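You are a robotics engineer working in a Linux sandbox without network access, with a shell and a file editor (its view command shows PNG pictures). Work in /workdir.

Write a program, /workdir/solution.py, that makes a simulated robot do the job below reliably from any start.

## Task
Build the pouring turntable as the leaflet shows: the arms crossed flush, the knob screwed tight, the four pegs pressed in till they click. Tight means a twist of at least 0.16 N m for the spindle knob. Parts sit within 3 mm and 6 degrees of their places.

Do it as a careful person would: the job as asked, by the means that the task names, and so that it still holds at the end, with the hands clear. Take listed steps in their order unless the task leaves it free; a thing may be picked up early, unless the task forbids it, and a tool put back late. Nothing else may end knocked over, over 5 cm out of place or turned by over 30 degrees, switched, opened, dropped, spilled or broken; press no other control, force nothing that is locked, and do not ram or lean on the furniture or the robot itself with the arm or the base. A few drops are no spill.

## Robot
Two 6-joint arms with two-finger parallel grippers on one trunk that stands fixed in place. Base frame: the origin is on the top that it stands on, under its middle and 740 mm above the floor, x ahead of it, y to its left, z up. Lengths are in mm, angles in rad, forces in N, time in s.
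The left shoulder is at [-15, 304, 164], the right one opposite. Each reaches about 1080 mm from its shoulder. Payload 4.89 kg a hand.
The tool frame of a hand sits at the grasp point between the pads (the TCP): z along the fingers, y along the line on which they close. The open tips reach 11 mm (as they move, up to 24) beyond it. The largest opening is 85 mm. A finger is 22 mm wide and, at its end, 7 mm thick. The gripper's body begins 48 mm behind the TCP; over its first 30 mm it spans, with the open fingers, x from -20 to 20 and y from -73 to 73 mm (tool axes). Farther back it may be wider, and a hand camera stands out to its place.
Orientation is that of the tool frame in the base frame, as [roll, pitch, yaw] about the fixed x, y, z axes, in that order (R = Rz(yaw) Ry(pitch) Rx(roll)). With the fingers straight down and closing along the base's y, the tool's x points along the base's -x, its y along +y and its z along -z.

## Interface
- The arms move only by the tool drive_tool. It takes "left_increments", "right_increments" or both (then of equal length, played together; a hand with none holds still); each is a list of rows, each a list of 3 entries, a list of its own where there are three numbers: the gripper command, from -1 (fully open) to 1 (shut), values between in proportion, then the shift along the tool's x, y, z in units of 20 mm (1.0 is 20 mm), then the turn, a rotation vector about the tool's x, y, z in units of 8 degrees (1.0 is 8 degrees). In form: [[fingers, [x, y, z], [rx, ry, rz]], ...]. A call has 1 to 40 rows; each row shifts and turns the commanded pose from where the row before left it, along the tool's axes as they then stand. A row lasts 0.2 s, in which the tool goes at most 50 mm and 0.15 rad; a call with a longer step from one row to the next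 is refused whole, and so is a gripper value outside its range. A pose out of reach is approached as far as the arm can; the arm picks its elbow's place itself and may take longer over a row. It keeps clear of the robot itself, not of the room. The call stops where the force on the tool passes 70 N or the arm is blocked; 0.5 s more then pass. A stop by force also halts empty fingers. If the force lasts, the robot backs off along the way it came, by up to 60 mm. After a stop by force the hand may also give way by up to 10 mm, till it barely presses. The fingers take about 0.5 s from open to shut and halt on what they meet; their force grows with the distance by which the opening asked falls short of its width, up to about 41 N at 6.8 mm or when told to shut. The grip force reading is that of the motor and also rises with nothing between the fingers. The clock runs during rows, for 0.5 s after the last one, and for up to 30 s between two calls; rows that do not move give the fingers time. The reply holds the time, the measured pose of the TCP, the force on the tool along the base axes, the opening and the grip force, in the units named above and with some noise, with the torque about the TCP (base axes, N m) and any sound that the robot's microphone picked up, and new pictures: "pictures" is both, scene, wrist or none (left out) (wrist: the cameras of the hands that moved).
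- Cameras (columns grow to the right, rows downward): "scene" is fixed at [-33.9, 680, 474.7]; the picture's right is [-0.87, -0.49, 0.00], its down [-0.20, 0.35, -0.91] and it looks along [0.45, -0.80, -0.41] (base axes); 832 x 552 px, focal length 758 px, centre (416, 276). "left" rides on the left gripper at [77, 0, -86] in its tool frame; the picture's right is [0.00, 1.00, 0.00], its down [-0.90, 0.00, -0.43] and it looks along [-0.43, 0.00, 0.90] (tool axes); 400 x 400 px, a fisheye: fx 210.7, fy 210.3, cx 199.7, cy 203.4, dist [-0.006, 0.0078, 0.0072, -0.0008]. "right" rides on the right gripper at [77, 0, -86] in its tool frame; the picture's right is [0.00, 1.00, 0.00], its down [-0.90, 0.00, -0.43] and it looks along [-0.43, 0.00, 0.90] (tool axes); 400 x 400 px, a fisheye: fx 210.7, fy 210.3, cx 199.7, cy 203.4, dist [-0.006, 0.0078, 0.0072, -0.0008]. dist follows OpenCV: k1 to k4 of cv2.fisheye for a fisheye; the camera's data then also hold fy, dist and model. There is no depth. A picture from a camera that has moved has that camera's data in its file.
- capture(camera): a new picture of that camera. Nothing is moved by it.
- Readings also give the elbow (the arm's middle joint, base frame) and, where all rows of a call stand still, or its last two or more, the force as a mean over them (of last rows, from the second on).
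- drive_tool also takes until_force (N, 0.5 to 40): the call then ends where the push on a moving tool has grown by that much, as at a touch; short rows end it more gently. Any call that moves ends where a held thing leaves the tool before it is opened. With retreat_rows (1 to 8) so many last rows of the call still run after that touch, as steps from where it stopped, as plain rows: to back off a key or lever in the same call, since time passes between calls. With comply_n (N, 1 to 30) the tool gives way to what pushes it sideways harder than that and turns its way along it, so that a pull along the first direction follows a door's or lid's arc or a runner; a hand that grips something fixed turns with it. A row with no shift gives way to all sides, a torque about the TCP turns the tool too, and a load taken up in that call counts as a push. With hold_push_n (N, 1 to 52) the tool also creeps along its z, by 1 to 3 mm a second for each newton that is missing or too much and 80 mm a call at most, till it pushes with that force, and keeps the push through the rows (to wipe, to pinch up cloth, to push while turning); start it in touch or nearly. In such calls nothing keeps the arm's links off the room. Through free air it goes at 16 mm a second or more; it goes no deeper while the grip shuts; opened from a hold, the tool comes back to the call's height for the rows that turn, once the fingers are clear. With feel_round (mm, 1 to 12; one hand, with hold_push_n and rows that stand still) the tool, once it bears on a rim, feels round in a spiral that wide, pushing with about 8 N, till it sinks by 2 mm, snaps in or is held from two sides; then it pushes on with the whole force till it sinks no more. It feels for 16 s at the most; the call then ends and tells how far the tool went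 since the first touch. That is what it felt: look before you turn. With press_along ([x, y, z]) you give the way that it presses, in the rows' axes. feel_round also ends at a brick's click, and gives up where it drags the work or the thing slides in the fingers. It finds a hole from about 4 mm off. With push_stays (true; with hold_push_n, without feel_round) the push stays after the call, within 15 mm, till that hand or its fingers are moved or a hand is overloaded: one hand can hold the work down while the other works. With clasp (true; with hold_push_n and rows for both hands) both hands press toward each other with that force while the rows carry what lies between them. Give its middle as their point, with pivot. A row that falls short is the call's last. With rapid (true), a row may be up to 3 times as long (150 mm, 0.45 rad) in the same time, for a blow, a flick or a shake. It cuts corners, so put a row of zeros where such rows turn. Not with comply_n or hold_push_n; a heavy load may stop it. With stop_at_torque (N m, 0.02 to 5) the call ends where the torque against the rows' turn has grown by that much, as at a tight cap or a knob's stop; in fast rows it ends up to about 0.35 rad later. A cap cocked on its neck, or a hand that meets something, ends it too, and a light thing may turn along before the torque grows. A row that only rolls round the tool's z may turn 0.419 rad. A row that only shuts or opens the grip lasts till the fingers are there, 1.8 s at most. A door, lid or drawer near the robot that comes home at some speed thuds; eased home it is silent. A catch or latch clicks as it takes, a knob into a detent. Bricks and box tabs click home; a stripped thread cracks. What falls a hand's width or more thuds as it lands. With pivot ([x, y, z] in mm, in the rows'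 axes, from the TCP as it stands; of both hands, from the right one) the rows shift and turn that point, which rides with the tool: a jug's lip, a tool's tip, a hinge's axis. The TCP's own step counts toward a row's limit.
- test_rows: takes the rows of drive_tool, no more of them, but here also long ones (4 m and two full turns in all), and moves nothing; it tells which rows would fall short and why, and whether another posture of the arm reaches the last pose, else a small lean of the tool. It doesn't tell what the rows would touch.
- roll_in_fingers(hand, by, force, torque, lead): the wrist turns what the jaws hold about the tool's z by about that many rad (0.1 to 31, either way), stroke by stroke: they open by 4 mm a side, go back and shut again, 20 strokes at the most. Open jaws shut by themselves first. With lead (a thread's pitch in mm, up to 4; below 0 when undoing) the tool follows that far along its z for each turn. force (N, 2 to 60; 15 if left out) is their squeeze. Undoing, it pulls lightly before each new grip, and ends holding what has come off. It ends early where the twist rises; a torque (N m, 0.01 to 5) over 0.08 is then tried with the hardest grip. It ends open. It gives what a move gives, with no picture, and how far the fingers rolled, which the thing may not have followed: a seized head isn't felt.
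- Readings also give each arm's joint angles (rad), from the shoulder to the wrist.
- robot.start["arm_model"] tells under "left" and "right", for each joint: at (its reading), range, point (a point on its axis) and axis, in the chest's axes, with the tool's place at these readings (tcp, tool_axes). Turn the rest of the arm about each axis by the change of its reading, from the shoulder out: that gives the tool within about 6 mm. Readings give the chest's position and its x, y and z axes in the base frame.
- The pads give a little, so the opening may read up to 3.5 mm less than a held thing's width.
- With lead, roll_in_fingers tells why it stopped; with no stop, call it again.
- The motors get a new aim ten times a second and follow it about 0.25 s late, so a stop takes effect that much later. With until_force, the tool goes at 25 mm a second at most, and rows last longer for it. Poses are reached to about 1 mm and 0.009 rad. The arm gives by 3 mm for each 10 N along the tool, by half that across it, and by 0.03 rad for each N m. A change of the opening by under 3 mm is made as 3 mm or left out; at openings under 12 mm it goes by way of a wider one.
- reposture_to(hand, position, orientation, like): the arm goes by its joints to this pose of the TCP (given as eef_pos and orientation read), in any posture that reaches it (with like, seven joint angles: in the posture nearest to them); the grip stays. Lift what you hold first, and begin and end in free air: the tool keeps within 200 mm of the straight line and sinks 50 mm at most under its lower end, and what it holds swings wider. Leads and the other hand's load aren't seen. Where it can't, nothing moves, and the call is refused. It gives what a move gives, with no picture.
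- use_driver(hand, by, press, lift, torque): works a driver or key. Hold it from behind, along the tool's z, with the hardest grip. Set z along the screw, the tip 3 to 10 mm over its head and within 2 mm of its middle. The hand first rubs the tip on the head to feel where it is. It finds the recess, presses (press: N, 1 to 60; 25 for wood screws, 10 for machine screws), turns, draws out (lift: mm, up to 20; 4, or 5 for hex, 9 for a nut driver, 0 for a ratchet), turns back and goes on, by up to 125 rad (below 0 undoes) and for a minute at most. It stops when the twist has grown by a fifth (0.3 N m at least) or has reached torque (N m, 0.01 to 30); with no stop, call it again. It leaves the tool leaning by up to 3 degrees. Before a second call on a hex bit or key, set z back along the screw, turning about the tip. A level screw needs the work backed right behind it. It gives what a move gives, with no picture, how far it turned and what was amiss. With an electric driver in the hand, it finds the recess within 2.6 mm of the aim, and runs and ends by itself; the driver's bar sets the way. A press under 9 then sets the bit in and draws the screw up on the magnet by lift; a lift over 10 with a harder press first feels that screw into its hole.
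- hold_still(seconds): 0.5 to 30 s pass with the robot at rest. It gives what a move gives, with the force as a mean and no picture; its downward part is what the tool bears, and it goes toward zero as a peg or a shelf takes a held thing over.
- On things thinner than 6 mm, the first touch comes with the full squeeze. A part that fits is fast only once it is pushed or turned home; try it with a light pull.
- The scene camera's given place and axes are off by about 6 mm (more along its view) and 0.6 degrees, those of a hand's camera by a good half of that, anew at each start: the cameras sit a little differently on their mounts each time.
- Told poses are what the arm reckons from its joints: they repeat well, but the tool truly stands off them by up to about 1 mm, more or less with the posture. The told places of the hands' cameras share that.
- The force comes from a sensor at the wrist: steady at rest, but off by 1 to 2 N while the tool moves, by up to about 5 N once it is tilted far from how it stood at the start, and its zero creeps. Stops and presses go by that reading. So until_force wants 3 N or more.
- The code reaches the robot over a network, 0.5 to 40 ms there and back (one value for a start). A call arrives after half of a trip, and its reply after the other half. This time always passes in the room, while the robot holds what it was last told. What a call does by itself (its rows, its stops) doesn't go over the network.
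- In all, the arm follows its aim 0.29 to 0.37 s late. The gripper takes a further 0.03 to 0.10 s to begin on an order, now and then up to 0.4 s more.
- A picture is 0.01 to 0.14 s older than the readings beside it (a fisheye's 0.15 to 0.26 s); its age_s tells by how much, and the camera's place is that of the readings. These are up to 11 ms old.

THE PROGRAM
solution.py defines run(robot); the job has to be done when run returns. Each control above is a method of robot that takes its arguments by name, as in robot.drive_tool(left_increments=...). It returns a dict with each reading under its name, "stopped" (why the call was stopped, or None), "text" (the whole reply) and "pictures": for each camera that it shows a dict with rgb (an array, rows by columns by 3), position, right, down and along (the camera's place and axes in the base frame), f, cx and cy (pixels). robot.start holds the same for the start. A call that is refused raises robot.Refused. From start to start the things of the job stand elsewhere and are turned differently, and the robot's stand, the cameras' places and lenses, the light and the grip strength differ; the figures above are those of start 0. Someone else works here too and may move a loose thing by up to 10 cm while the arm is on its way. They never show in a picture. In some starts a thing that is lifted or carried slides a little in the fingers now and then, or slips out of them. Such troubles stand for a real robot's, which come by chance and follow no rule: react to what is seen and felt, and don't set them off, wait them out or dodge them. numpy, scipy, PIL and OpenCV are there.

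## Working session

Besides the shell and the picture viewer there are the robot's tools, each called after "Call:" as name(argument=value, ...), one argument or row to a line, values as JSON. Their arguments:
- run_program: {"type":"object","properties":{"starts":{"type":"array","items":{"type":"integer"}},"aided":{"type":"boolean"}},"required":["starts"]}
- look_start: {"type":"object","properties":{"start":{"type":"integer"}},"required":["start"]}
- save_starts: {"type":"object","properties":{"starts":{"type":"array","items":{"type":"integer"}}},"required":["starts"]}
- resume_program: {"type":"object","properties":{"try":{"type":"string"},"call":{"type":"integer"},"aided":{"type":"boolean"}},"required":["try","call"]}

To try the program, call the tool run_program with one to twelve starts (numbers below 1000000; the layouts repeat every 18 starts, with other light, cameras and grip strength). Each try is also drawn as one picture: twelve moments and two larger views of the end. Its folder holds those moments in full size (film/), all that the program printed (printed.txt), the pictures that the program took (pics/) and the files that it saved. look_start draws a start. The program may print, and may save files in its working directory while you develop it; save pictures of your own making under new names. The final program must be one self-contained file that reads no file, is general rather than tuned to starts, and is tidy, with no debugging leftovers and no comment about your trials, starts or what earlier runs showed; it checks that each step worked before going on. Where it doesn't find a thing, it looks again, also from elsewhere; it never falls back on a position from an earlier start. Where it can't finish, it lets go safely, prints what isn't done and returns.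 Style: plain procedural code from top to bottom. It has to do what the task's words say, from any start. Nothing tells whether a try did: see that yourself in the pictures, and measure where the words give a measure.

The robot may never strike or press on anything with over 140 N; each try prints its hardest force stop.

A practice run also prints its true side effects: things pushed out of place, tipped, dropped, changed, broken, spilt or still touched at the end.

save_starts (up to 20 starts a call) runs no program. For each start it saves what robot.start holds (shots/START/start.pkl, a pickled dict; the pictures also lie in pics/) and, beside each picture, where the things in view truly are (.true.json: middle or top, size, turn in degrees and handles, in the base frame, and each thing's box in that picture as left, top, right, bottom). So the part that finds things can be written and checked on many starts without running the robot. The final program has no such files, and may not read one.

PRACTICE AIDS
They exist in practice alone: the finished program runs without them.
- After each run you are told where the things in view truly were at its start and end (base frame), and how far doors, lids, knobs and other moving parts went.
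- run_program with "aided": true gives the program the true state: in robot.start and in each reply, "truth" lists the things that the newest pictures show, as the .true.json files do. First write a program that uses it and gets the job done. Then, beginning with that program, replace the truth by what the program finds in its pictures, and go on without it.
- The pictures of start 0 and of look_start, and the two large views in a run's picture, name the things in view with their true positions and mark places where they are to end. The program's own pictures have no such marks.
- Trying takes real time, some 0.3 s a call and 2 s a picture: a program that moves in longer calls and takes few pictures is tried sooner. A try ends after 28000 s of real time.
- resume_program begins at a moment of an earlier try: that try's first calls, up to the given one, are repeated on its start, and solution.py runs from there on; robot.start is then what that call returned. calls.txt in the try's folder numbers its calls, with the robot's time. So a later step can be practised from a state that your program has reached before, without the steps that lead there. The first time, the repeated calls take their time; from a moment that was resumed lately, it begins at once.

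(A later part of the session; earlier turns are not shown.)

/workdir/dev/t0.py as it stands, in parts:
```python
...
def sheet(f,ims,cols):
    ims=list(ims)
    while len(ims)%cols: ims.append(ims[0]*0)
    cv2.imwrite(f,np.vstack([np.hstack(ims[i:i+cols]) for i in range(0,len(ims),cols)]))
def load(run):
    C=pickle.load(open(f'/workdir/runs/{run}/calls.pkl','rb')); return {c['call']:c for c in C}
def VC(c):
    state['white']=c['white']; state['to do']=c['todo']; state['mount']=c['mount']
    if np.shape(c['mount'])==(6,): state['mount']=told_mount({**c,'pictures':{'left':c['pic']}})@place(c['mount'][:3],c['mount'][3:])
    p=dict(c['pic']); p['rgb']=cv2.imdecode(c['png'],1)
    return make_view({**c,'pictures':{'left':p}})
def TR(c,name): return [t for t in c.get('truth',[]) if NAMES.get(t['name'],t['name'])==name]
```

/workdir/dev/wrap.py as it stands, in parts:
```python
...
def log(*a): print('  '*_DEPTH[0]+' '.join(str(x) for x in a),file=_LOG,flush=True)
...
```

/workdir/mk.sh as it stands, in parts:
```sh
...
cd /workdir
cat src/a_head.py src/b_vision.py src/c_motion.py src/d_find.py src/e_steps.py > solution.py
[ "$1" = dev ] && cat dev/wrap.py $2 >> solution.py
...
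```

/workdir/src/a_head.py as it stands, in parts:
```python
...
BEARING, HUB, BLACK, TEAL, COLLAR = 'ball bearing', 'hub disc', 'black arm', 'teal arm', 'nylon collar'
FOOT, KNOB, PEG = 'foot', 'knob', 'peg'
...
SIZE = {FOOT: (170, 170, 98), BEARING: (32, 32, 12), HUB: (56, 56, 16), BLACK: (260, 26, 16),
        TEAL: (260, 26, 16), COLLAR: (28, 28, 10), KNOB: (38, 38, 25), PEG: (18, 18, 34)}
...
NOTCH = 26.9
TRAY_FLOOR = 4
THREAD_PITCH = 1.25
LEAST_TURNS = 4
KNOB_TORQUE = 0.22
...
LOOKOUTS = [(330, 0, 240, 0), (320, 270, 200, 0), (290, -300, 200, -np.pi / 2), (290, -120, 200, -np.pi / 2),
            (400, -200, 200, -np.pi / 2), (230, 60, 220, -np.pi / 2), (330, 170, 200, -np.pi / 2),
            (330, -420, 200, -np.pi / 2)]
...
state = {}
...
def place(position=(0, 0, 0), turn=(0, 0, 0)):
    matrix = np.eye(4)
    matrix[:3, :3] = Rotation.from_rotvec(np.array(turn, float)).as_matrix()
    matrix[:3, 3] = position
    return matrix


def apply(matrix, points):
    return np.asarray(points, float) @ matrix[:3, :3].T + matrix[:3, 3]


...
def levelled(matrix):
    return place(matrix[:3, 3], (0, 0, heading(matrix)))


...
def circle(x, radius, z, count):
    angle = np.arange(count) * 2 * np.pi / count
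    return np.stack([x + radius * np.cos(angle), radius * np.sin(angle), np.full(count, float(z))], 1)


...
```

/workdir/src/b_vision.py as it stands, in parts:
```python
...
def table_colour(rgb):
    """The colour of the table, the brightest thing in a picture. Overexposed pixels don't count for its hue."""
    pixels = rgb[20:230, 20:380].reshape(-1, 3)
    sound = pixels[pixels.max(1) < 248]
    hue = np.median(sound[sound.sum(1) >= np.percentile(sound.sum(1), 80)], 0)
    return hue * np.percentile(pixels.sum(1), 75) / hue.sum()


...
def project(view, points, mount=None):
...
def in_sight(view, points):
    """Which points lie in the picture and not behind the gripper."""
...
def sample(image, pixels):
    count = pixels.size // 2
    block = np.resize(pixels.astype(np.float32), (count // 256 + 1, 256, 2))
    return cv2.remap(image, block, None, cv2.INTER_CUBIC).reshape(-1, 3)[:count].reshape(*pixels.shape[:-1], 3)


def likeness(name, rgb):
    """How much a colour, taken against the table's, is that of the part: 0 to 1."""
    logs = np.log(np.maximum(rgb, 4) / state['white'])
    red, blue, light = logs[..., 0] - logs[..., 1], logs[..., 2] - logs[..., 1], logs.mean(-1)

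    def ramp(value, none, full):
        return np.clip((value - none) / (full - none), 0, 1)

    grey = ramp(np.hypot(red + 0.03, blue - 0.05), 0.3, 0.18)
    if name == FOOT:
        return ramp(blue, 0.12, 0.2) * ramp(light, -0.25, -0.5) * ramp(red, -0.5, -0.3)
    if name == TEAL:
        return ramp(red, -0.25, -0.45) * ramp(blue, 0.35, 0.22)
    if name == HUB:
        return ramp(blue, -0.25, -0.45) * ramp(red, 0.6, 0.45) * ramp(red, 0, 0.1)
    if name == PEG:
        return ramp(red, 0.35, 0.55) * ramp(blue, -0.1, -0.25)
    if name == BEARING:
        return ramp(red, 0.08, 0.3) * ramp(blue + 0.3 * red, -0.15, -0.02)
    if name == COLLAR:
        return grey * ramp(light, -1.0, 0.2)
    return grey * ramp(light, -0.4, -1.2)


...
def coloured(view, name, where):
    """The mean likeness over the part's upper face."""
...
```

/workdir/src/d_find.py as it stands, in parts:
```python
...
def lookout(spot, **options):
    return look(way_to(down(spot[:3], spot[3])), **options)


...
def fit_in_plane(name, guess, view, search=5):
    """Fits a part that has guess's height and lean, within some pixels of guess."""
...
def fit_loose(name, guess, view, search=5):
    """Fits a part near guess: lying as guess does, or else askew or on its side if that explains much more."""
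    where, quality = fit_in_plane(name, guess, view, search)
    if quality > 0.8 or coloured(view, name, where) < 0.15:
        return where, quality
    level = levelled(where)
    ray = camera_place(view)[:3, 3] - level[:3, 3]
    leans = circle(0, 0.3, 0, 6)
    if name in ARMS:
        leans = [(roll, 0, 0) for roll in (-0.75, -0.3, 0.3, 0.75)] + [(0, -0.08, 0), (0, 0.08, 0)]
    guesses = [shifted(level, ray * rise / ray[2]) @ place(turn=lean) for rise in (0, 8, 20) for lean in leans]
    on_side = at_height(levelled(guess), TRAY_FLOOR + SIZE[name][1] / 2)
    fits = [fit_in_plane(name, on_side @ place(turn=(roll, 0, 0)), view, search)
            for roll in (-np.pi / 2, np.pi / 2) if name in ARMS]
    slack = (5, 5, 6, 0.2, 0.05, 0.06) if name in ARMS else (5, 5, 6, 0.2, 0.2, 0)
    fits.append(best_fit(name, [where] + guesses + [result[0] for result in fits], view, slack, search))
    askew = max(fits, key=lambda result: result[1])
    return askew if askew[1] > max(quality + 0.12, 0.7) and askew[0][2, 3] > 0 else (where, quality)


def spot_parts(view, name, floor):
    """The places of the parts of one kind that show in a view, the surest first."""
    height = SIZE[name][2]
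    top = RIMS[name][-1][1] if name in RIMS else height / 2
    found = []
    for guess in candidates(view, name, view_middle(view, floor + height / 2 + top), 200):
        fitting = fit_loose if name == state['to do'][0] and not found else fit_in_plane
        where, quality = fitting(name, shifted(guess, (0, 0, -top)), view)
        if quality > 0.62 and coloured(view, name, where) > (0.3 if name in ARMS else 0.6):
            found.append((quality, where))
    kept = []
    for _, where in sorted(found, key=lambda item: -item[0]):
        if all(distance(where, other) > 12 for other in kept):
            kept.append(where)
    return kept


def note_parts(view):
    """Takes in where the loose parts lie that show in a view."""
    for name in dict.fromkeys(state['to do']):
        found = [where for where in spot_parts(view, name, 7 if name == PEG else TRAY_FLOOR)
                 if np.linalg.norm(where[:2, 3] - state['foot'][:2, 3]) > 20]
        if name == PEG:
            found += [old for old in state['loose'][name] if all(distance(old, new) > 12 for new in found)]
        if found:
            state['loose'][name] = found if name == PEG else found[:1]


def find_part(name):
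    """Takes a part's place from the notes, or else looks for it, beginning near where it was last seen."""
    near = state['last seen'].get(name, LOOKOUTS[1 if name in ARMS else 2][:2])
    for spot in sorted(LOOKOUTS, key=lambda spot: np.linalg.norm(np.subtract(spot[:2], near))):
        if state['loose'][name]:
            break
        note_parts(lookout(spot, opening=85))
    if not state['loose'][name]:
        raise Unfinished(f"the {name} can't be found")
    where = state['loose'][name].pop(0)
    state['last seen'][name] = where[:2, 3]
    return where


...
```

```bash
cd /workdir; cat runs/046_start88/log.txt | cut -c1-220; ls runs/046_start88/pics; cat dev/wrap.py dev/col2.py dev/col3.py
```

```text
#1 drive [1] t1 [558.2, 56.6, 287.1] y-0.0 F[0.5, -0.2, 0.8] gap85.3
#2 drive [7] t3 [330.0, -0.2, 240.1] y-0.0 F[0.1, -0.1, 0.3] gap85.3
#3 drive [35] t11 [329.9, -0.2, 240.1] y-0.0 F[0.4, -0.1, 0.6] gap85.3
     R [-271.4, -724.4, 234.7] F[-0.8, 0.5, 0.1] gap85.3 q[-2.705, -0.112, 0.0, 1.965, 1.852, 1.562, 0.068] elbow[105.9, -405.9, 586.0]
>> calibrate_camera []
  #4 drive [3, 'wrist'] t12 [329.9, -0.2, 240.1] y-0.0 F[0.0, -0.3, 0.3] gap85.3
  #5 drive [6, 'wrist'] t14 [335.2, 33.1, 120.3] y-0.0 F[-0.1, 0.4, 0.8] gap85.3
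  #6 drive [10, 'wrist'] t16 [335.5, 33.9, 199.8] y-57.2 F[0.3, 0.2, 0.4] gap85.3
  #7 drive [9, 'wrist'] t19 [336.5, 76.3, 118.5] y-91.8 F[0.2, -0.7, 0.7] gap85.3
  #8 drive [10, 'wrist'] t22 [317.8, -7.6, 142.8] y-114.3 F[-0.4, 0.2, 0.8] gap85.3
  #9 drive [12, 'wrist'] t25 [335.2, 33.7, 125.1] y-171.9 F[0.3, -0.3, 0.4] gap85.3
  #10 drive [10, 'wrist'] t27 [381.2, 12.4, 125.0] y-114.6 F[-0.2, 0.1, 1.0] gap85.3
  #11 drive [10, 'wrist'] t30 [292.9, 7.0, 124.8] y-57.3 F[0.1, 0.4, 0.5] gap85.3
  #12 drive [10, 'wrist'] t33 [335.4, 33.8, 199.7] y-0.1 F[0.4, -0.5, 0.1] gap85.3
  #13 drive [10, 'wrist'] t36 [335.6, 33.2, 130.8] y57.2 F[0.2, -0.2, 0.8] gap85.3
<< calibrate_camera  -> None
>> fit_part [ball bearing]
  >> thread_on [ball bearing]
    >> pick_up [ball bearing]
        #14 drive [22, 'wrist'] t42 [290.5, -300.3, 198.9] y-89.9 F[-0.5, -0.2, 0.4] gap85.3
             fit fit_in_plane ball bearing [<394.6,-243.5,10.0 h0.0 t0.0>, 0.27] col 0.70
             fit fit_in_plane ball bearing [<398.6,-295.2,10.0 h0.0 t0.0>, 0.26] col 0.55
             fit fit_in_plane ball bearing [<386.1,-192.8,10.0 h0.0 t0.0>, 0.32] col 0.35
             fit fit_in_plane ball bearing [<405.7,-349.5,10.0 h0.0 t0.0>, 0.23] col 0.48
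             fit fit_in_plane ball bearing [<233.6,-231.1,10.0 h0.0 t0.0>, 0.60] col 0.77
             fit fit_in_plane ball bearing [<233.6,-231.1,10.0 h0.0 t0.0>, 0.61] col 0.78
        == spot_parts [view, ball bearing, 4] -> []
        == spot_parts [view, hub disc, 4] -> [<250.4,-329.4,12.0 h0.0 t0.0>]
        == spot_parts [view, black arm, 4] -> []
        == spot_parts [view, teal arm, 4] -> []
        == spot_parts [view, nylon collar, 4] -> [<307.9,-221.1,9.0 h0.0 t0.0>]
        == spot_parts [view, knob, 4] -> [<330.1,-319.1,16.5 h7.3 t0.0>]
        == spot_parts [view, peg, 7] -> [<380.3,-192.2,24.0 h0.0 t0.0>, <392.7,-291.9,24.0 h0.0 t0.0>, <386.5,-241.8,24.0 h0.0 t0.0>, <398.8,-341.8,24.0 h0.0 t0.0>]
        #15 drive [6, 'wrist'] t51 [329.5, -417.6, 199.6] y-89.8 F[-0.1, 0.2, 0.3] gap85.3
             fit fit_in_plane ball bearing [<406.9,-339.3,10.0 h0.0 t0.0>, 0.24] col 0.26
             fit fit_in_plane ball bearing [<397.1,-286.7,10.0 h0.0 t0.0>, 0.27] col 0.56
             fit fit_in_plane ball bearing [<389.2,-235.9,10.0 h0.0 t0.0>, 0.27] col 0.46
             fit fit_in_plane ball bearing [<234.0,-230.8,10.0 h0.0 t0.0>, 0.64] col 0.89
             fit loose ball bearing [<240.5,-239.3,30.4 h2.7 t22.0>, 0.80] col 0.44
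             fit fit_in_plane ball bearing [<234.1,-230.8,10.0 h0.0 t0.0>, 0.63] col 0.89
             fit loose ball bearing [<240.5,-239.3,30.4 h2.7 t22.0>, 0.80] col 0.44
             fit fit_in_plane ball bearing [<234.1,-230.9,10.0 h0.0 t0.0>, 0.63] col 0.89
             fit loose ball bearing [<240.6,-239.3,30.4 h2.7 t22.0>, 0.80] col 0.44
        == spot_parts [view, ball bearing, 4] -> []
        == spot_parts [view, hub disc, 4] -> [<250.2,-328.9,12.0 h0.0 t0.0>]
        == spot_parts [view, black arm, 4] -> []
        == spot_parts [view, teal arm, 4] -> []
        == spot_parts [view, nylon collar, 4] -> [<308.0,-220.8,9.0 h0.0 t0.0>]
        == spot_parts [view, knob, 4] -> [<330.1,-319.5,16.5 h6.2 t0.0>]
        == spot_parts [view, peg, 7] -> [<398.6,-341.2,24.0 h0.0 t0.0>, <392.3,-291.4,24.0 h0.0 t0.0>, <386.2,-242.0,24.0 h0.0 t0.0>]
        #16 drive [8, 'wrist'] t59 [401.6, -202.3, 201.3] y-90.3 F[-0.2, -0.3, 0.1] gap85.3
             fit fit_in_plane ball bearing [<234.1,-230.6,10.0 h0.0 t0.0>, 0.69] col 1.00
        == spot_parts [view, ball bearing, 4] -> [<234.1,-230.6,10.0 h0.0 t0.0>]
        == spot_parts [view, hub disc, 4] -> []
        == spot_parts [view, black arm, 4] -> []
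        == spot_parts [view, teal arm, 4] -> []
        == spot_parts [view, nylon collar, 4] -> [<308.5,-221.6,9.0 h0.0 t0.0>]
        == spot_parts [view, knob, 4] -> [<330.6,-319.1,16.5 h5.4 t0.0>]
        == spot_parts [view, peg, 7] -> [<392.6,-292.1,24.0 h0.0 t0.0>, <386.4,-242.1,24.0 h0.0 t0.0>, <380.4,-192.6,24.0 h0.0 t0.0>, <398.6,-342.3,24.0 h0.0 t0.0>]
      == find_part [ball bearing] -> <234.1,-230.6,10.0 h0.0 t0.0>
      >> reach_round [ball bearing, <234.1,-230.6,10.0 h0.0 t0.0>, []]
          #17 test_rows every row is in reach
        == choose_yaw [ball bearing, <234.1,-230.6,10.0 h0.0 t0.0>, []] -> -1.57
        #18 drive [10, 'wrist'] t66 [233.3, -231.1, 75.2] y-89.8 F[-0.6, -0.3, 0.7] gap46.2
             truth ball bearing [234.0, -230.0, 10.0] yaw 97.0 tilt 0 in tool [ 1.3  0.8 65.2]
           fit fit_in_plane ball bearing [<234.0,-230.2,10.0 h0.0 t0.0>, 0.91] col 1.00
           fit loose ball bearing [<234.0,-230.2,10.0 h0.0 t0.0>, 0.91] col 1.00
        #19 drive [1] t67 [233.6, -230.0, 65.1] y-90.2 F[0.0, -0.8, 0.6] gap46.2
        #20 drive [4, 8] t70 [234.5, -230.5, 28.9] y-90.2 F[-0.4, -0.7, 0.9] gap46.2
        #21 drive [2, 'wrist'] t70 [234.5, -230.5, 29.1] y-90.2 F[-0.2, -0.6, 1.1] gap46.2
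             truth ball bearing [234.0, -230.0, 10.0] yaw 97.0 tilt 0 in tool [ 0.4 -0.5 19.1]
           fit fit_in_plane ball bearing [<234.3,-230.1,10.0 h0.0 t0.0>, 0.93] col 1.00
           fit loose ball bearing [<234.3,-230.1,10.0 h0.0 t0.0>, 0.93] col 1.00
      << reach_round  -> <234.3,-230.1,10.0 h0.0 t0.0>
      #22 drive [4, 'wrist'] t72 [234.4, -230.5, 29.1] y-90.2 F[0.2, 0.1, 1.2] gap31.6
           truth ball bearing [234.0, -230.0, 10.0] yaw 97.0 tilt 0 in tool [ 0.5 -0.4 19.1]
         fit fit_in_plane ball bearing [<234.4,-230.1,10.0 h0.0 t0.0>, 0.90] col 1.00
      #23 drive [3] t74 [234.2, -230.5, 48.9] y-90.2 F[-0.1, 0.3, -0.8] gap31.6
    << pick_up  -> <0.4,0.0,19.1 h-180.0 t179.9>
    >> hover_over_spindle [ball bearing, <0.4,0.0,19.1 h-180.0 t179.9>, -1.57]
      #24 drive [15, 'wrist'] t77 [339.3, 29.9, 148.0] y-89.7 F[-0.6, -0.1, -0.2] gap31.6
           truth ball bearing [339.0, 31.0, 129.0] yaw 97.0 tilt 0 in tool [ 1.1 -0.3 19. ]
           fit see_held ball bearing [<339.4,30.4,128.9 h-89.7 t0.2>, 0.93] col 1.00
           fit see_held ball bearing [<339.4,30.4,128.9 h-89.7 t0.2>, 0.93] col 1.00
      == see_held [ball bearing, view, <0.4,0.0,19.1 h-180.0 t179.9>] -> [<0.5,0.1,19.1 h180.0 t179.9>, True]
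      == see_foot [view] -> True
      #25 drive [3, 'wrist'] t79 [339.5, 28.8, 128.7] y-89.7 F[-0.2, 0.4, 0.1] gap31.6
           truth ball bearing [340.0, 29.0, 110.0] yaw 97.0 tilt 0 in tool [ 0.2  0.5 18.7]
           fit see_held ball bearing [<339.6,29.3,109.6 h-89.7 t0.2>, 0.90] col 1.00
           fit see_held ball bearing [<339.6,29.3,109.6 h-89.7 t0.2>, 0.90] col 1.00
      == see_held [ball bearing, view, <0.5,0.1,19.1 h180.0 t179.9>] -> [<0.5,0.1,19.1 h-180.0 t179.9>, True]
      #26 drive [2] t80 [340.2, 29.5, 125.5] y-90.2 F[-0.3, 0.1, 0.7] gap31.6
    << hover_over_spindle  -> <0.5,0.1,19.1 h-180.0 t179.9>
    #27 drive [29, 4] t86 [339.6, 29.3, 59.2] y-90.2 F[0.3, 0.1, 1.5] gap31.6 stopped in row 29 (left hand): the force on the tool changed by as much as was asked; the commanded 
    #28 drive [2, 'wrist'] t87 [339.6, 29.3, 59.2] y-90.2 F[0.1, 0.5, 0.9] gap31.6
         truth ball bearing [340.0, 30.0, 40.0] yaw 97.0 tilt 0 in tool [ 0.6  0.5 19.2]
         fit see_held ball bearing [<339.5,30.1,40.6 h-90.2 t0.5>, 0.72] col 0.89
         fit see_held ball bearing [<339.5,29.9,40.1 h-90.2 t0.4>, 0.70] col 0.89
    == see_held [ball bearing, view, <0.5,0.1,19.1 h-180.0 t179.9>] -> [<0.5,0.0,19.1 h180.0 t179.9>, True]
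    #29 drive [3] t89 [339.6, 29.2, 59.2] y-90.2 F[-0.1, 0.4, 0.7] gap46.9
    #30 drive [6] t91 [339.5, 29.3, 150.2] y-90.2 F[-0.2, -0.3, 0.6] gap46.9
  << thread_on  -> True
<< fit_part  -> True
>> fit_part [hub disc]
  >> thread_on [hub disc]
    >> pick_up [hub disc]
      == find_part [hub disc] -> <250.2,-328.9,12.0 h0.0 t0.0>
      >> reach_round [hub disc, <250.2,-328.9,12.0 h0.0 t0.0>, []]
          #31 test_rows every row is in reach
        == choose_yaw [hub disc, <250.2,-328.9,12.0 h0.0 t0.0>, []] -> -1.83
        #32 drive [16, 'wrist'] t95 [249.5, -328.6, 70.7] y-104.9 F[-0.4, 0.1, 0.9] gap70.7
             truth hub disc [239.0, -249.0, 12.0] yaw 93.0 tilt 0 in tool [ 74.1 -30.7  58.8]
           fit fit_in_plane hub disc [<252.7,-325.8,12.0 h0.0 t0.0>, 0.20] col 0.00
           fit loose hub disc [<252.7,-325.8,12.0 h0.0 t0.0>, 0.20] col 0.00
      << reach_round  -> None
        #33 drive [7, 'wrist'] t97 [290.6, -300.3, 199.6] y-90.2 F[-0.3, 0.1, -0.1] gap85.3
        == spot_parts [view, hub disc, 4] -> []
        == spot_parts [view, black arm, 4] -> []
        == spot_parts [view, teal arm, 4] -> []
        == spot_parts [view, nylon collar, 4] -> [<308.1,-221.1,9.0 h0.0 t0.0>]
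        == spot_parts [view, knob, 4] -> [<330.2,-319.2,16.5 h7.5 t0.0>]
        == spot_parts [view, peg, 7] -> [<392.7,-291.9,24.0 h0.0 t0.0>, <386.6,-242.0,24.0 h0.0 t0.0>, <398.9,-342.0,24.0 h0.0 t0.0>, <380.5,-192.1,24.0 h0.0 t0.0>]
        #34 drive [6, 'wrist'] t103 [328.9, -418.1, 200.0] y-89.8 F[-0.4, 0.0, 0.8] gap85.3
             fit fit_in_plane hub disc [<235.6,-234.1,12.0 h0.0 t0.0>, 0.91] col 0.00
        == spot_parts [view, hub disc, 4] -> []
        == spot_parts [view, black arm, 4] -> []
        == spot_parts [view, teal arm, 4] -> []
        == spot_parts [view, nylon collar, 4] -> []
        == spot_parts [view, knob, 4] -> [<330.0,-319.9,16.5 h6.8 t0.0>]
        == spot_parts [view, peg, 7] -> [<392.3,-291.7,24.0 h0.0 t0.0>, <398.6,-341.5,24.0 h0.0 t0.0>, <386.1,-242.3,24.0 h0.0 t0.0>]
        #35 drive [8, 'wrist'] t110 [401.7, -201.9, 200.7] y-90.2 F[0.0, -0.2, -0.1] gap85.3
             fit fit_in_plane hub disc [<234.9,-234.3,12.0 h0.0 t0.0>, 0.75] col 0.03
        == spot_parts [view, hub disc, 4] -> []
        == spot_parts [view, black arm, 4] -> []
        == spot_parts [view, teal arm, 4] -> []
        == spot_parts [view, nylon collar, 4] -> []
        == spot_parts [view, knob, 4] -> [<330.3,-319.5,16.5 h3.2 t0.0>]
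        == spot_parts [view, peg, 7] -> [<386.3,-242.7,24.0 h0.0 t0.0>, <392.1,-292.7,24.0 h0.0 t0.0>, <380.2,-193.0,24.0 h0.0 t0.0>]
        #36 drive [6, 'wrist'] t116 [290.4, -120.1, 200.3] y-90.2 F[0.3, -1.0, 0.4] gap85.3
             fit fit_in_plane hub disc [<235.4,-234.7,12.0 h0.0 t0.0>, 0.85] col 0.19
        == spot_parts [view, hub disc, 4] -> []
        == spot_parts [view, black arm, 4] -> []
        == spot_parts [view, teal arm, 4] -> []
        == spot_parts [view, nylon collar, 4] -> [<308.8,-222.2,9.0 h0.0 t0.0>]
        == spot_parts [view, knob, 4] -> []
        == spot_parts [view, peg, 7] -> [<380.8,-192.8,24.0 h0.0 t0.0>, <387.1,-242.7,24.0 h0.0 t0.0>, <393.3,-293.2,24.0 h0.0 t0.0>]
        #37 drive [14, 'wrist'] t124 [329.2, 0.6, 239.0] y0.1 F[-0.6, -0.3, -0.5] gap85.3
             fit fit_in_plane hub disc [<244.5,-200.2,12.0 h0.0 t0.0>, 0.25] col 0.13
             fit fit_in_plane hub disc [<244.5,-200.0,12.0 h0.0 t0.0>, 0.25] col 0.13
        == spot_parts [view, hub disc, 4] -> []
        == spot_parts [view, black arm, 4] -> []
        == spot_parts [view, teal arm, 4] -> []
        == spot_parts [view, nylon collar, 4] -> []
        == spot_parts [view, knob, 4] -> []
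        == spot_parts [view, peg, 7] -> [<381.3,-192.7,24.0 h0.0 t0.0>]
        #38 drive [14, 'wrist'] t134 [230.0, 59.1, 220.0] y-89.8 F[0.0, 0.0, 0.3] gap85.3
        == spot_parts [view, hub disc, 4] -> []
        == spot_parts [view, black arm, 4] -> []
        == spot_parts [view, teal arm, 4] -> [<327.1,272.6,12.0 h2.5 t0.0>]
        == spot_parts [view, nylon collar, 4] -> []
        == spot_parts [view, knob, 4] -> []
        == spot_parts [view, peg, 7] -> []
        #39 drive [6, 'wrist'] t140 [330.2, 170.8, 200.3] y-89.9 F[0.2, -0.1, 0.1] gap85.3
        == spot_parts [view, hub disc, 4] -> []
        == spot_parts [view, black arm, 4] -> [<325.4,343.0,12.0 h2.4 t0.0>]
        == spot_parts [view, teal arm, 4] -> [<327.6,273.1,12.0 h2.5 t0.0>]
        == spot_parts [view, nylon collar, 4] -> []
        == spot_parts [view, knob, 4] -> []
        == spot_parts [view, peg, 7] -> []
        #40 drive [14, 'wrist'] t150 [321.0, 269.8, 198.8] y-0.1 F[0.4, -0.3, 0.3] gap85.3
        == spot_parts [view, hub disc, 4] -> []
        == spot_parts [view, black arm, 4] -> [<325.4,343.0,12.0 h2.4 t0.0>]
        == spot_parts [view, teal arm, 4] -> [<328.4,273.0,12.0 h2.4 t0.0>]
        == spot_parts [view, nylon collar, 4] -> []
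        == spot_parts [view, knob, 4] -> []
        == spot_parts [view, peg, 7] -> []
#41 drive [3] t157 [329.4, 329.7, 220.1] y-0.1 F[0.0, -0.1, 0.8] gap85.3
mount [ 74.82  -3.79 -86.16]
000_left.json
000_left.png
000_right.json
000_right.png
000_scene.json
000_scene.png
005_left.json
005_left.png
006_left.json
006_left.png
007_left.json
007_left.png
009_left.json
009_left.png
010_left.json
010_left.png
012_left.json
012_left.png
013_left.json
013_left.png
015_left.json
015_left.png
016_left.json
016_left.png
018_left.json
018_left.png
019_left.json
019_left.png
021_left.json
021_left.png
023_left.json
023_left.png
026_left.json
026_left.png
030_left.json
030_left.png
031_left.json
031_left.png
034_left.json
034_left.png
035_left.json
035_left.png
040_left.json
040_left.png
044_left.json
044_left.png
046_left.json
046_left.png
047_left.json
047_left.png
049_left.json
049_left.png
051_left.json
051_left.png
053_left.json
053_left.png
055_left.json
055_left.png
057_left.json
057_left.png
058_left.json
058_left.png

# ======== practice wrapper
import sys, pickle, time as _time, traceback, functools
np.set_printoptions(suppress=True, precision=2, linewidth=250)
_LOG=open('log.txt','w'); _CALLS=[]; _DEPTH=[0]
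def log(*a): print('  '*_DEPTH[0]+' '.join(str(x) for x in a),file=_LOG,flush=True)
def _fmt(x):
    if isinstance(x,np.ndarray) and x.shape==(4,4):
        return f"<{x[0,3]:.1f},{x[1,3]:.1f},{x[2,3]:.1f} h{np.degrees(heading(x)):.1f} t{np.degrees(tilt(x)):.1f}>"
    if isinstance(x,dict): return 'view' if 'lens' in x else 'dict'
    if isinstance(x,(list,tuple)): return '['+', '.join(_fmt(v) for v in x)+']'
    if isinstance(x,(float,np.floating)): return f'{x:.2f}'
    return str(x)
def _trace(name,enter=False):
    f=globals()[name]
    def g(*a,**k):
        if enter: log('>>',name,_fmt(a))
        _DEPTH[0]+=1
        try: r=f(*a,**k)
        finally: _DEPTH[0]-=1
        log('<<' if enter else '==',name,'' if enter else _fmt(a),'->',_fmt(r)); return r
    globals()[name]=g
class _Proxy:
    def __init__(s,r): s.r=r; s.start=r.start; s.Refused=r.Refused; s.n=0; s.pics=0
    def __getattr__(s,name):
        f=getattr(s.r,name)
        def g(**k):
            r=f(**k); s.n+=1
            if name=='test_rows':
                log(f'#{s.n} test_rows',r['text'][:160].replace('\n',' ')); return r
            extra=[l[:100].replace('(left hand): the force on the tool changed by as much as was asked; the commanded p','') for l in r['text'].split('\n') if l and not l.startswith(('left_','right_','chest','clock','left joints','right joints','picture','truth'))]
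            opts={a:(len(b) if 'incr' in a else b) for a,b in k.items()}
            if 'left_eef_pos' in r:
                T=tool_place(r)
                log(f"#{s.n} {name[:5]} {list(opts.values())} t{r['clock']:.0f} {r['left_eef_pos']} y{np.degrees(hand_yaw(T)):.1f} F{r['left_force']} gap{r['left_finger_gap']}",*extra)
                if 'right_increments' in k: log(f"     R {r['right_eef_pos']} F{r['right_force']} gap{r['right_finger_gap']} q{r['right_joint angles']} elbow{r['right_elbow']}")
            rec={a:b for a,b in r.items() if a not in('pictures',)}; rec.update(call=s.n,kind=name,opts=opts,mount=state.get('mount'),white=state.get('white'),todo=list(state.get('to do',[])))
            for cam,p in (r.get('pictures') or {}).items():
                s.pics+=1; rec['pic']={a:b for a,b in p.items() if a!='rgb'}; rec['png']=cv2.imencode('.png',np.asarray(p['rgb']))[1]
                if r.get('truth') and state.get('to do') and 'left_eef_pos' in r:
                    for t in r['truth']:
                        n={'spindle foot':FOOT,'spindle knob':KNOB,'canvas peg':PEG}.get(t['name'],t['name'])
                        if n==state['to do'][0] and np.linalg.norm(np.subtract(t['centre'],T[:3,3]))<(130 if n!=PEG else 70):
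                            log('     truth',n,t['centre'],'yaw',t['yaw'],'tilt',t['tilt'],'in tool',apply(inverse(T),t['centre']).round(1))
            _CALLS.append(rec); return r
        return g
for _n in ('fit_part','pick_up','reach_round','put_back','draw_clear','turn_over','thread_on','screw_on_knob','set_peg','enter_hole','press_home','calibrate_camera','hover_over_spindle'): _trace(_n,True)
for _n in globals().get('_TRACED',('see_held','see_foot','see_arm','choose_yaw','spot_parts','shows_seated','choose_twist','find_part','righting_turn')): _trace(_n)
_bf=best_fit
def best_fit(name,guesses,view,slack,search):
    r=_bf(name,guesses,view,slack,search)
    if 'spot_parts' not in [sys._getframe(i).f_code.co_name for i in (2,3,4)]: log('   fit',sys._getframe(1).f_code.co_name,name,_fmt(r),'col %.2f'%coloured(view,name,r[0]))
    return r
_fu=fit_in_plane
def fit_in_plane(name,guess,view,*a):
    r=_fu(name,guess,view,*a)
    if a and name in ARMS: log('   fit upright',name,_fmt(r),'col %.2f'%coloured(view,name,r[0]))
    return r
_fl=fit_loose
def fit_loose(name,guess,view,*a):
    r=_fl(name,guess,view,*a)
    if a or tilt(r[0])>0.01: log('   fit loose',name,_fmt(r),'col %.2f'%coloured(view,name,r[0]))
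    return r
_run=run
def run(robot):
    p=_Proxy(robot)
    try: _run(p)
    except Exception: log(traceback.format_exc()); print(traceback.format_exc()[-900:])
    log('mount',state['mount'][:3,3]); print('left',state['to do'],'clock',state['reading']['clock'],'calls',p.n,'pics',p.pics)
    pickle.dump(_CALLS,open('calls.pkl','wb'))
exec(open('/workdir/dev/t0.py').read())
data=pickle.load(open('/workdir/dev/col.pkl','rb'))
def w_old(im):
    rgb=cv2.GaussianBlur(im.astype(np.float32),(0,0),0.6); p=rgb[20:230,60:340].reshape(-1,3)
    return np.median(p[p.sum(1)>=np.median(p.sum(1))],0)
def w_new(im): return table_colour(cv2.GaussianBlur(im.astype(np.float32),(0,0),0.6))
if __name__=='__main__':
  for s,r in sorted(data.items(),key=lambda x:w_old(x[1]['first']).sum()):
    out=f"{s:3d}"
    for wf in (w_old,w_new):
        state['white']=wf(r['first']); out+=' | %3.0f %3.0f %3.0f '%tuple(state['white'])
        for n in SIZE:
            v=[likeness(n,x).mean() for x in r['parts'].get(n,[])]
            out+=' %s%.2f'%(n[0] if n!=BEARING else 'r',np.percentile(v,20)) if v else '   -  '
    print(out)
exec(open('/workdir/dev/t0.py').read())
import os
from multiprocessing import Pool
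def job(run):
    try: C=load(run)
    except Exception: return None
    k0=[k for k in C if 'png' in C[k]]
    if not k0 or C[k0[0]]['clock']>30: return None
    white=table_colour(cv2.GaussianBlur(cv2.imdecode(C[k0[0]]['png'],1).astype(np.float32),(0,0),0.6))
    out={}
    for k in k0:
        c=C[k]
        if not c.get('truth') or 'left_eef_pos' not in c or c['left_finger_gap']<80 or k<14: continue
        p=c['left_eef_pos']
        if not any(np.linalg.norm(np.subtract(p,s[:3]))<5 for s in LOOKOUTS): continue
        try: v=VC(c)
        except Exception: continue
        state['white']=white
        for n in (BEARING,HUB,COLLAR,KNOB,PEG,BLACK,TEAL):
            for t in TR(c,n):
                if t['centre'][2]>30 or np.linalg.norm(np.subtract(t['centre'][:2],p[:2]))>150 or t['tilt']>2: continue
                w=place(t['centre'],(0,0,np.radians(t['yaw'])))
                w,q=fit_in_plane(n,w,v)
                out.setdefault(n,[]).append((q,coloured(v,n,w)))
    return run,out
runs=[os.path.basename(d) for d in sorted(glob.glob('/workdir/runs/0*')) if os.path.basename(d)[:3] in ('014','015','020','026','039') and os.path.exists(d+'/calls.pkl')]
with Pool(6) as P: R=[r for r in P.map(job,runs) if r]
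for n in (BEARING,HUB,COLLAR,KNOB,PEG,BLACK,TEAL):
    a=np.array([np.median(o[n],0) if n==PEG else o[n][0] for r,o in R if n in o]); rs=[r for r,o in R if n in o]
    print(n,len(a),'quality',np.percentile(a[:,0],[0,5,25,50]),'colour',np.percentile(a[:,1],[0,5,25,50]),rs[a[:,0].argmin()],rs[a[:,1].argmin()])
```

```bash
cd /workdir; cat > dev/x6.py <<'E'
exec(open('/workdir/dev/t0.py').read())
C=load('046_start88')
ims=[]
for k in (14,15,16,32,33,34,35,36):
    c=C[k]; v=VC(c)
    ims.append(cv2.resize(np.asarray(v['lens']['rgb'])[:,:,::-1],None,fx=1.2,fy=1.2))
    for t in TR(c,HUB):
        w=place(t['centre']); w,q=fit_in_plane(HUB,w,v)
        pts=apply(w,circle(0,0.7*28,8,20)); pts=pts[in_sight(v,pts)]
        if len(pts)<3: continue
        rgb=sample(v['rgb'],project(v,pts)); l=np.log(rgb/state['white'])
        print(k,t['centre'],round(q,2),'white',state['white'],'rgb',rgb.mean(0),'red',(l[:,0]-l[:,1]).mean().round(2),'blue',(l[:,2]-l[:,1]).mean().round(2),'light',l.mean().round(2), coloured(v,HUB,w))
sheet('dev/o.png',ims,4)
E
python3 dev/x6.py; ls dev
```

```text
14 [251.0, -329.0, 12.0] 0.82 white [274.83 252.83 223.77] rgb [254.32 197.3   71.81] red 0.17 blue -0.89 light -0.49 0.9992853999137878
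15 [251.0, -329.0, 12.0] 0.78 white [274.83 252.83 223.77] rgb [254.09 212.41 114.14] red 0.1 blue -0.5 light -0.31 0.857555091381073
32 [239.0, -249.0, 12.0] 0.23 white [274.83 252.83 223.77] rgb [228.09 179.56 101.26] red 0.15 blue -0.49 light -0.46 0.6459859013557434
33 [236.0, -233.0, 12.0] 0.85 white [274.83 252.83 223.77] rgb [254.31 250.13 135.87] red -0.07 blue -0.49 light -0.2 0.0
34 [236.0, -233.0, 12.0] 0.91 white [274.83 252.83 223.77] rgb [254.39 249.95 133.95] red -0.07 blue -0.5 light -0.2 0.0
35 [236.0, -233.0, 12.0] 0.75 white [274.83 252.83 223.77] rgb [254.43 237.95 109.81] red -0.02 blue -0.65 light -0.28 0.029572606086730957
36 [236.0, -233.0, 12.0] 0.84 white [274.83 252.83 223.77] rgb [254.36 233.97 119.72] red 0.0 blue -0.56 light -0.26 0.18786373734474182
_r.py
b1.py
b2.py
b3.py
b4.py
b5.py
b6.py
cal.py
cal1.py
cal2.py
cal3.py
col.pkl
col.py
col2.py
col3.py
det.py
drop.py
drop2.py
e1.py
e2.py
e3.py
e4.py
e5.py
e6.py
e7.py
e8.py
e9.py
endsheet.py
ev.py
ev2.py
f.sh
lib0.py
lib1.py
mont.py
o.png
q.py
res.py
s1.py
s2.py
s3.py
s4.py
slips.py
solution_028.py
solution_043.py
src_028
src_031
src_043
t0.py
v0.py
vis.py
wrap.py
x.py
x2.py
x3.py
x4.py
x5.py
x6.py
```

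View /workdir/dev/o.png

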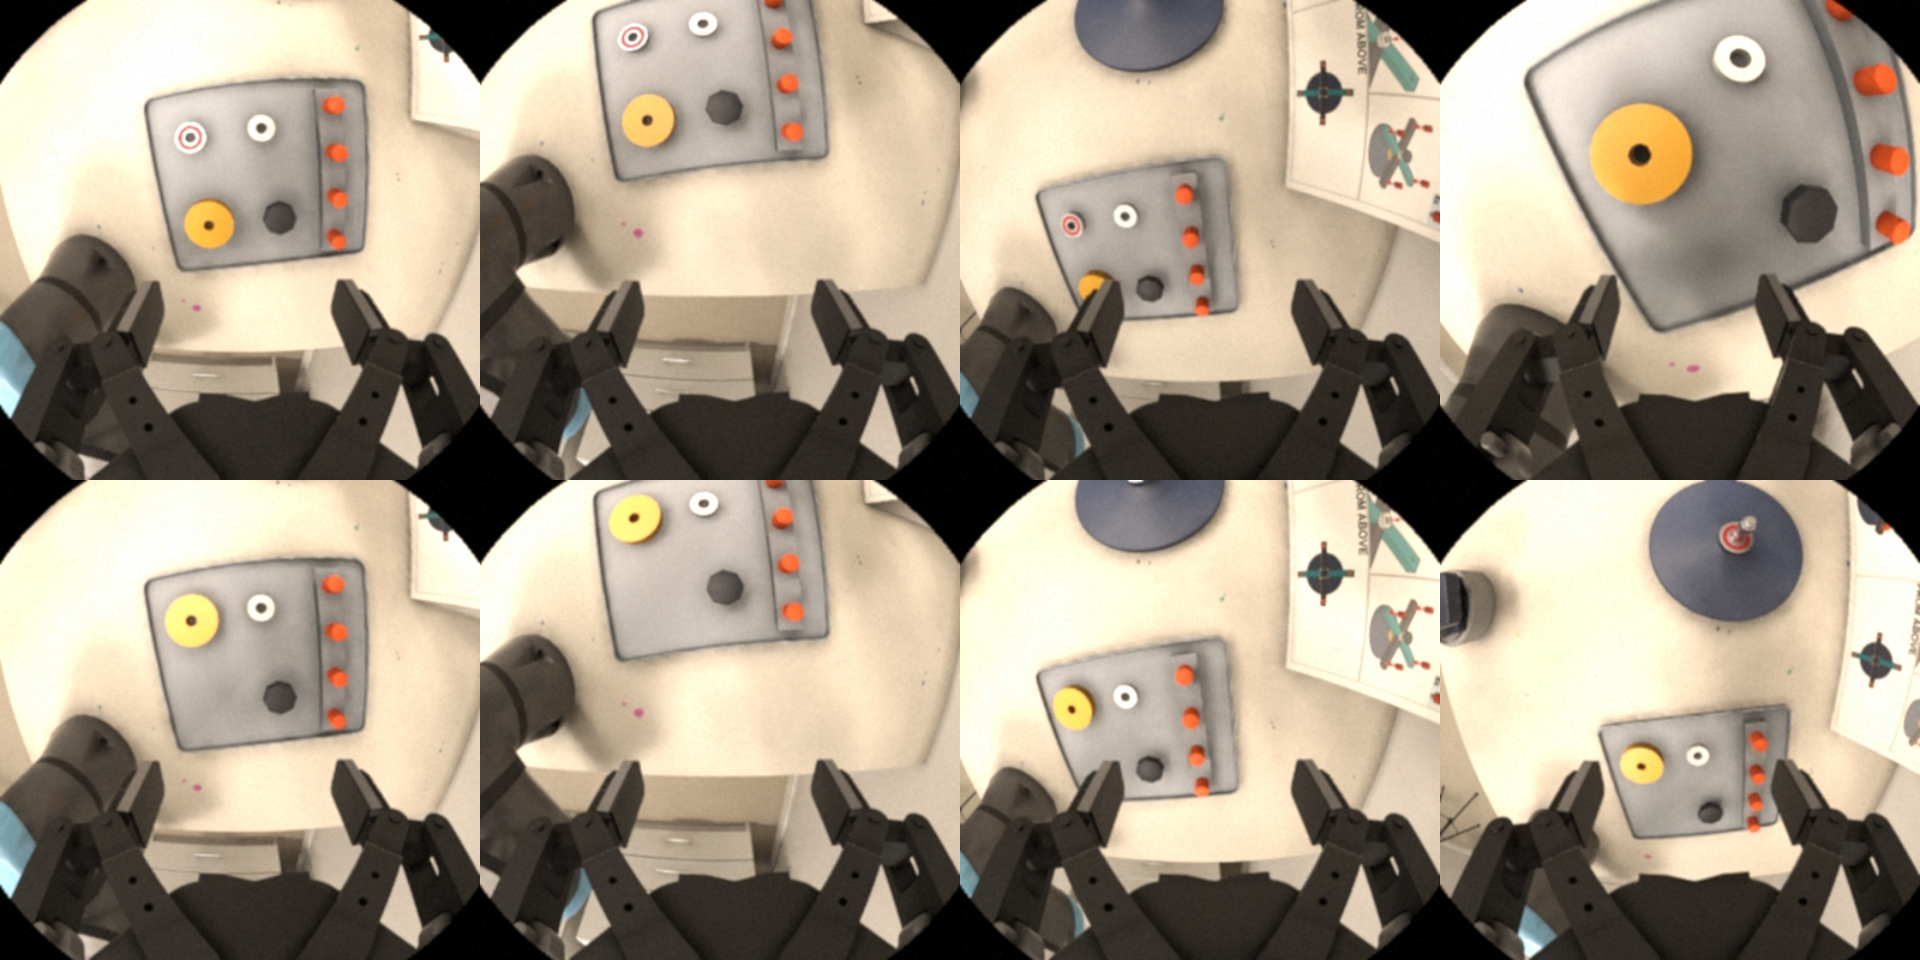

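```bash
cd /workdir; python3 - <<'E'
import re
p='src/b_vision.py'; s=open(p).read()
s=s.replace("return ramp(blue, -0.25, -0.45) * ramp(red, 0.6, 0.45) * ramp(red, 0, 0.1)","return ramp(blue, -0.18, -0.35) * ramp(red, 0.6, 0.45) * ramp(red, -0.3, -0.18)")
open(p,'w').write(s)
p='src/d_find.py'; s=open(p).read()
old=s[s.index("    where, quality = fit_in_plane(name, guess, view, search)\n    if quality > 0.8"):s.index("    level = levelled(where)")]
s=s.replace(old,"""    where, quality = fit_in_plane(name, guess, view, search)
    colour = coloured(view, name, where)
    if quality > 0.8 or colour < 0.15:
        return where, quality
""")
s=s.replace("""    askew = max(fits, key=lambda result: result[1])
    return askew if askew[1] > max(quality + 0.12, 0.7) and askew[0][2, 3] > 0 else (where, quality)
""","""    askew, better = max(fits, key=lambda result: result[1])
    likely = better > max(quality + 0.12, 0.7) and askew[2, 3] > 0 and coloured(view, name, askew) > colour - 0.3
    return (askew, better) if likely else (where, quality)
""")
open(p,'w').write(s)
E
cat > dev/expo.py <<'E'
exec(open('/workdir/dev/t0.py').read())
import os
from multiprocessing import Pool
LEVELS=[None,265,300,110]
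def job(run):
    try: C=load(run)
    except Exception: return None
    k0=[k for k in C if 'png' in C[k]]
    if not k0 or C[k0[0]]['clock']>30 or not C[k0[0]].get('truth'): return None
    first=cv2.imdecode(C[k0[0]]['png'],1).astype(np.float32)
    w0=table_colour(cv2.GaussianBlur(first,(0,0),0.6))
    ks=[]
    for k in k0:
        c=C[k]
        if not c.get('truth') or 'left_eef_pos' not in c or c['left_finger_gap']<80 or k<14: continue
        p=c['left_eef_pos']
        for i in (1,2):
            if np.linalg.norm(np.subtract(p,LOOKOUTS[i][:3]))<5 and i not in [j for _,j in ks]: ks.append((k,i))
    out=[]
    for lev in LEVELS:
        g=1 if lev is None else lev/w0[1]
        white=table_colour(cv2.GaussianBlur(np.clip(first*g,0,255),(0,0),0.6))
        for k,i in ks:
            c=dict(C[k]); im=np.clip(cv2.imdecode(c['png'],1)*g,0,255).astype(np.uint8); c['png']=cv2.imencode('.png',im)[1]; c['white']=white
            v=VC(c)
            for n in ((BLACK,TEAL) if i==1 else (BEARING,HUB,COLLAR,KNOB,PEG)):
                ts=[t for t in TR(c,n) if t['centre'][2]<30 and t['tilt']<2 and in_sight(v,np.array([t['centre']]))[0]]
                if not ts: continue
                state['to do']=[n,KNOB]
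                f=spot_parts(v,n,7 if n==PEG else 4)
                hit=sum(any(np.linalg.norm(w[:3,3]-t['centre'])<5 for w in f) for t in ts)
                false=[w[:3,3].round() for w in f if all(np.linalg.norm(w[:3,3]-t['centre'])>=5 for t in TR(c,n))]
                q=[]
                for t in ts:
                    w,qq=fit_in_plane(n,place(t['centre'],(0,0,np.radians(t['yaw']))),v); q.append((qq,coloured(v,n,w)))
                out.append((run,lev,n,len(ts),hit,false,np.median(q,0),w0[1]))
    return out
runs=[os.path.basename(d) for d in sorted(glob.glob('/workdir/runs/0*')) if os.path.basename(d)[:3] in ('014','015','020','026','039','046') and os.path.exists(d+'/calls.pkl')]
with Pool(6) as P: R=sum([r for r in P.map(job,runs) if r],[])
print('white levels',np.percentile([r[7] for r in R],[0,10,50,90,100]))
for lev in LEVELS:
    for n in (BEARING,HUB,COLLAR,KNOB,PEG,BLACK,TEAL):
        a=[r for r in R if r[1]==lev and r[2]==n]; q=np.array([r[6] for r in a])
        print(lev,n,sum(r[4] for r in a),'/',sum(r[3] for r in a),'false',sum(len(r[5]) for r in a),'q',np.percentile(q[:,0],[0,10,50]),'col',np.percentile(q[:,1],[0,10,50]),[r[0] for r in a if r[4]==0][:4])
E
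nproc; time OMP_NUM_THREADS=1 OPENBLAS_NUM_THREADS=1 timeout 570 python3 dev/expo.py
```

```text
2
white levels [159.32 171.54 191.66 236.01 252.83]
None ball bearing 22 / 24 false 1 q [0.62 0.8  0.94] col [0.78 1.   1.  ] ['020_start48', '046_start88']
None hub disc 26 / 27 false 1 q [0.82 0.88 0.95] col [1. 1. 1.] ['020_start48']
None nylon collar 27 / 27 false 0 q [0.81 0.98 1.  ] col [0.81 0.86 0.99] []
None knob 26 / 27 false 3 q [1. 1. 1.] col [0.8  0.85 0.92] ['020_start48']
None peg 105 / 108 false 3 q [0.91 0.94 0.97] col [1. 1. 1.] []
None black arm 29 / 29 false 0 q [0.83 0.87 0.93] col [0.5  0.69 0.88] []
None teal arm 29 / 29 false 0 q [0.77 0.83 0.98] col [0.96 0.98 1.  ] []
265 ball bearing 15 / 24 false 1 q [0.44 0.5  0.65] col [0.66 0.75 1.  ] ['020_start48', '020_start53', '026_start57', '039_start45']
265 hub disc 24 / 27 false 3 q [0.68 0.76 0.95] col [1. 1. 1.] ['014_start27', '020_start48', '026_start57']
265 nylon collar 11 / 27 false 12 q [0.48 0.53 0.67] col [0.83 0.84 0.85] ['014_start27', '014_start31', '020_start49', '020_start53']
265 knob 26 / 27 false 4 q [1. 1. 1.] col [0.78 0.82 0.91] ['020_start48']
265 peg 105 / 108 false 3 q [0.94 0.96 0.98] col [1. 1. 1.] []
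265 black arm 29 / 29 false 0 q [0.83 0.87 0.93] col [0.46 0.66 0.85] []
265 teal arm 29 / 29 false 0 q [0.77 0.83 0.98] col [0.95 0.99 1.  ] []
300 ball bearing 7 / 24 false 1 q [0.39 0.43 0.54] col [0.21 0.45 0.98] ['014_start30', '014_start31', '020_start48', '020_start53']
300 hub disc 20 / 27 false 7 q [0.57 0.68 0.81] col [0.98 1.   1.  ] ['020_start48', '020_start49', '020_start53', '026_start57']
300 nylon collar 8 / 27 false 6 q [0.42 0.46 0.55] col [0.83 0.83 0.83] ['014_start27', '014_start30', '014_start31', '020_start48']
300 knob 26 / 27 false 10 q [1. 1. 1.] col [0.68 0.73 0.84] ['020_start48']
300 peg 105 / 108 false 3 q [0.82 0.93 0.99] col [0.96 1.   1.  ] []
300 black arm 29 / 29 false 0 q [0.83 0.87 0.93] col [0.38 0.54 0.79] []
300 teal arm 29 / 29 false 0 q [0.77 0.83 0.98] col [0.77 0.97 1.  ] []
110 ball bearing 22 / 24 false 1 q [0.57 0.8  0.94] col [0.99 1.   1.  ] ['020_start48', '046_start88']
110 hub disc 26 / 27 false 1 q [0.82 0.88 0.95] col [1. 1. 1.] ['020_start48']
110 nylon collar 27 / 27 false 0 q [0.79 0.97 1.  ] col [0.81 0.86 0.99] []
110 knob 26 / 27 false 3 q [1. 1. 1.] col [0.81 0.86 0.93] ['020_start48']
110 peg 105 / 108 false 3 q [0.91 0.94 0.98] col [1. 1. 1.] []
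110 black arm 29 / 29 false 0 q [0.82 0.86 0.92] col [0.51 0.7  0.88] []
110 teal arm 29 / 29 false 0 q [0.77 0.83 0.98] col [0.95 0.98 1.  ] []
real	6m43.251s
user	12m56.017s
sys	0m3.532s
```

```bash
cd /workdir; python3 - <<'E'
p='src/d_find.py'; s=open(p).read()
s=s.replace('''def spot_parts(view, name, floor):
    """The places of the parts of one kind that show in a view, the surest first."""
    height = SIZE[name][2]
''','''def spot_parts(view, name, least):
    """The places of the parts of one kind that show in a view with some least quality, the surest first."""
    height = SIZE[name][2]
    floor = RACK_FLOOR if name == PEG else TRAY_FLOOR
''')
s=s.replace("if quality > 0.62 and coloured","if quality > least and coloured")
s=s.replace('''def note_parts(view):
    """Takes in where the loose parts lie that show in a view."""
    for name in dict.fromkeys(state['to do']):
        found = [where for where in spot_parts(view, name, 7 if name == PEG else TRAY_FLOOR)
''','''def note_parts(view, lenient):
    """Takes in where the loose parts lie that show in a view; if lenient, the next part may show poorly."""
    for name in dict.fromkeys(state['to do']):
        found = [where for where in spot_parts(view, name, 0.48 if lenient and name == state['to do'][0] else 0.62)
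''')
s=s.replace('''    for spot in sorted(LOOKOUTS, key=lambda spot: np.linalg.norm(np.subtract(spot[:2], near))):
        if state['loose'][name]:
            break
        note_parts(lookout(spot, opening=85))
''','''    spots = sorted(LOOKOUTS, key=lambda spot: np.linalg.norm(np.subtract(spot[:2], near)))
    for lenient, spot in itertools.product((False, True), spots):
        if state['loose'][name]:
            break
        note_parts(lookout(spot, opening=85), lenient)
''')
open(p,'w').write(s)
p='src/a_head.py'; s=open(p).read()
s=s.replace("TRAY_FLOOR = 4\n","TRAY_FLOOR = 4\nRACK_FLOOR = 7\n")
open(p,'w').write(s)
E
./mk.sh dev; for r in 1015 58 1003 1034; do echo == $r; cat runs/046_start$r/printed.txt; grep -E "^(>>|<<)|put_back|turn_over|draw_clear|<< enter_hole  -> False|<< press_home  -> False" runs/046_start$r/log.txt | grep -v "^<< fit_part  -> True" | tr '\n' ';' | sed 's/>> fit_part//g; s/  */ /g' | cut -c1-900; echo; done
```

```text
1222 solution.py
== 1015
left [] clock 657.1 calls 254 pics 78
>> calibrate_camera [];<< calibrate_camera -> None; [ball bearing]; [hub disc]; [black arm]; >> put_back [black arm]; << put_back -> None; [teal arm]; [nylon collar]; [knob]; [peg]; [peg]; [peg]; [peg];

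== 58
left [] clock 682.0 calls 278 pics 90
>> calibrate_camera [];<< calibrate_camera -> None; [ball bearing]; [hub disc]; [black arm]; [teal arm]; >> put_back [teal arm]; << put_back -> None;<< fit_part -> False; [teal arm]; >> put_back [teal arm]; << put_back -> None; [nylon collar]; [knob]; [peg]; [peg]; [peg]; [peg]; >> put_back [peg]; << put_back -> None;<< fit_part -> False; [peg];

== 1003
left [] clock 580.3 calls 236 pics 68
>> calibrate_camera [];<< calibrate_camera -> None; [ball bearing]; [hub disc]; [black arm]; [teal arm]; [nylon collar]; [knob]; [peg]; << enter_hole -> False; [peg]; [peg]; [peg];

== 1034
left [] clock 535.0 calls 211 pics 64
>> calibrate_camera [];<< calibrate_camera -> None; [ball bearing]; [hub disc]; [black arm]; [teal arm]; [nylon collar]; [knob]; [peg]; [peg]; [peg]; [peg];
```

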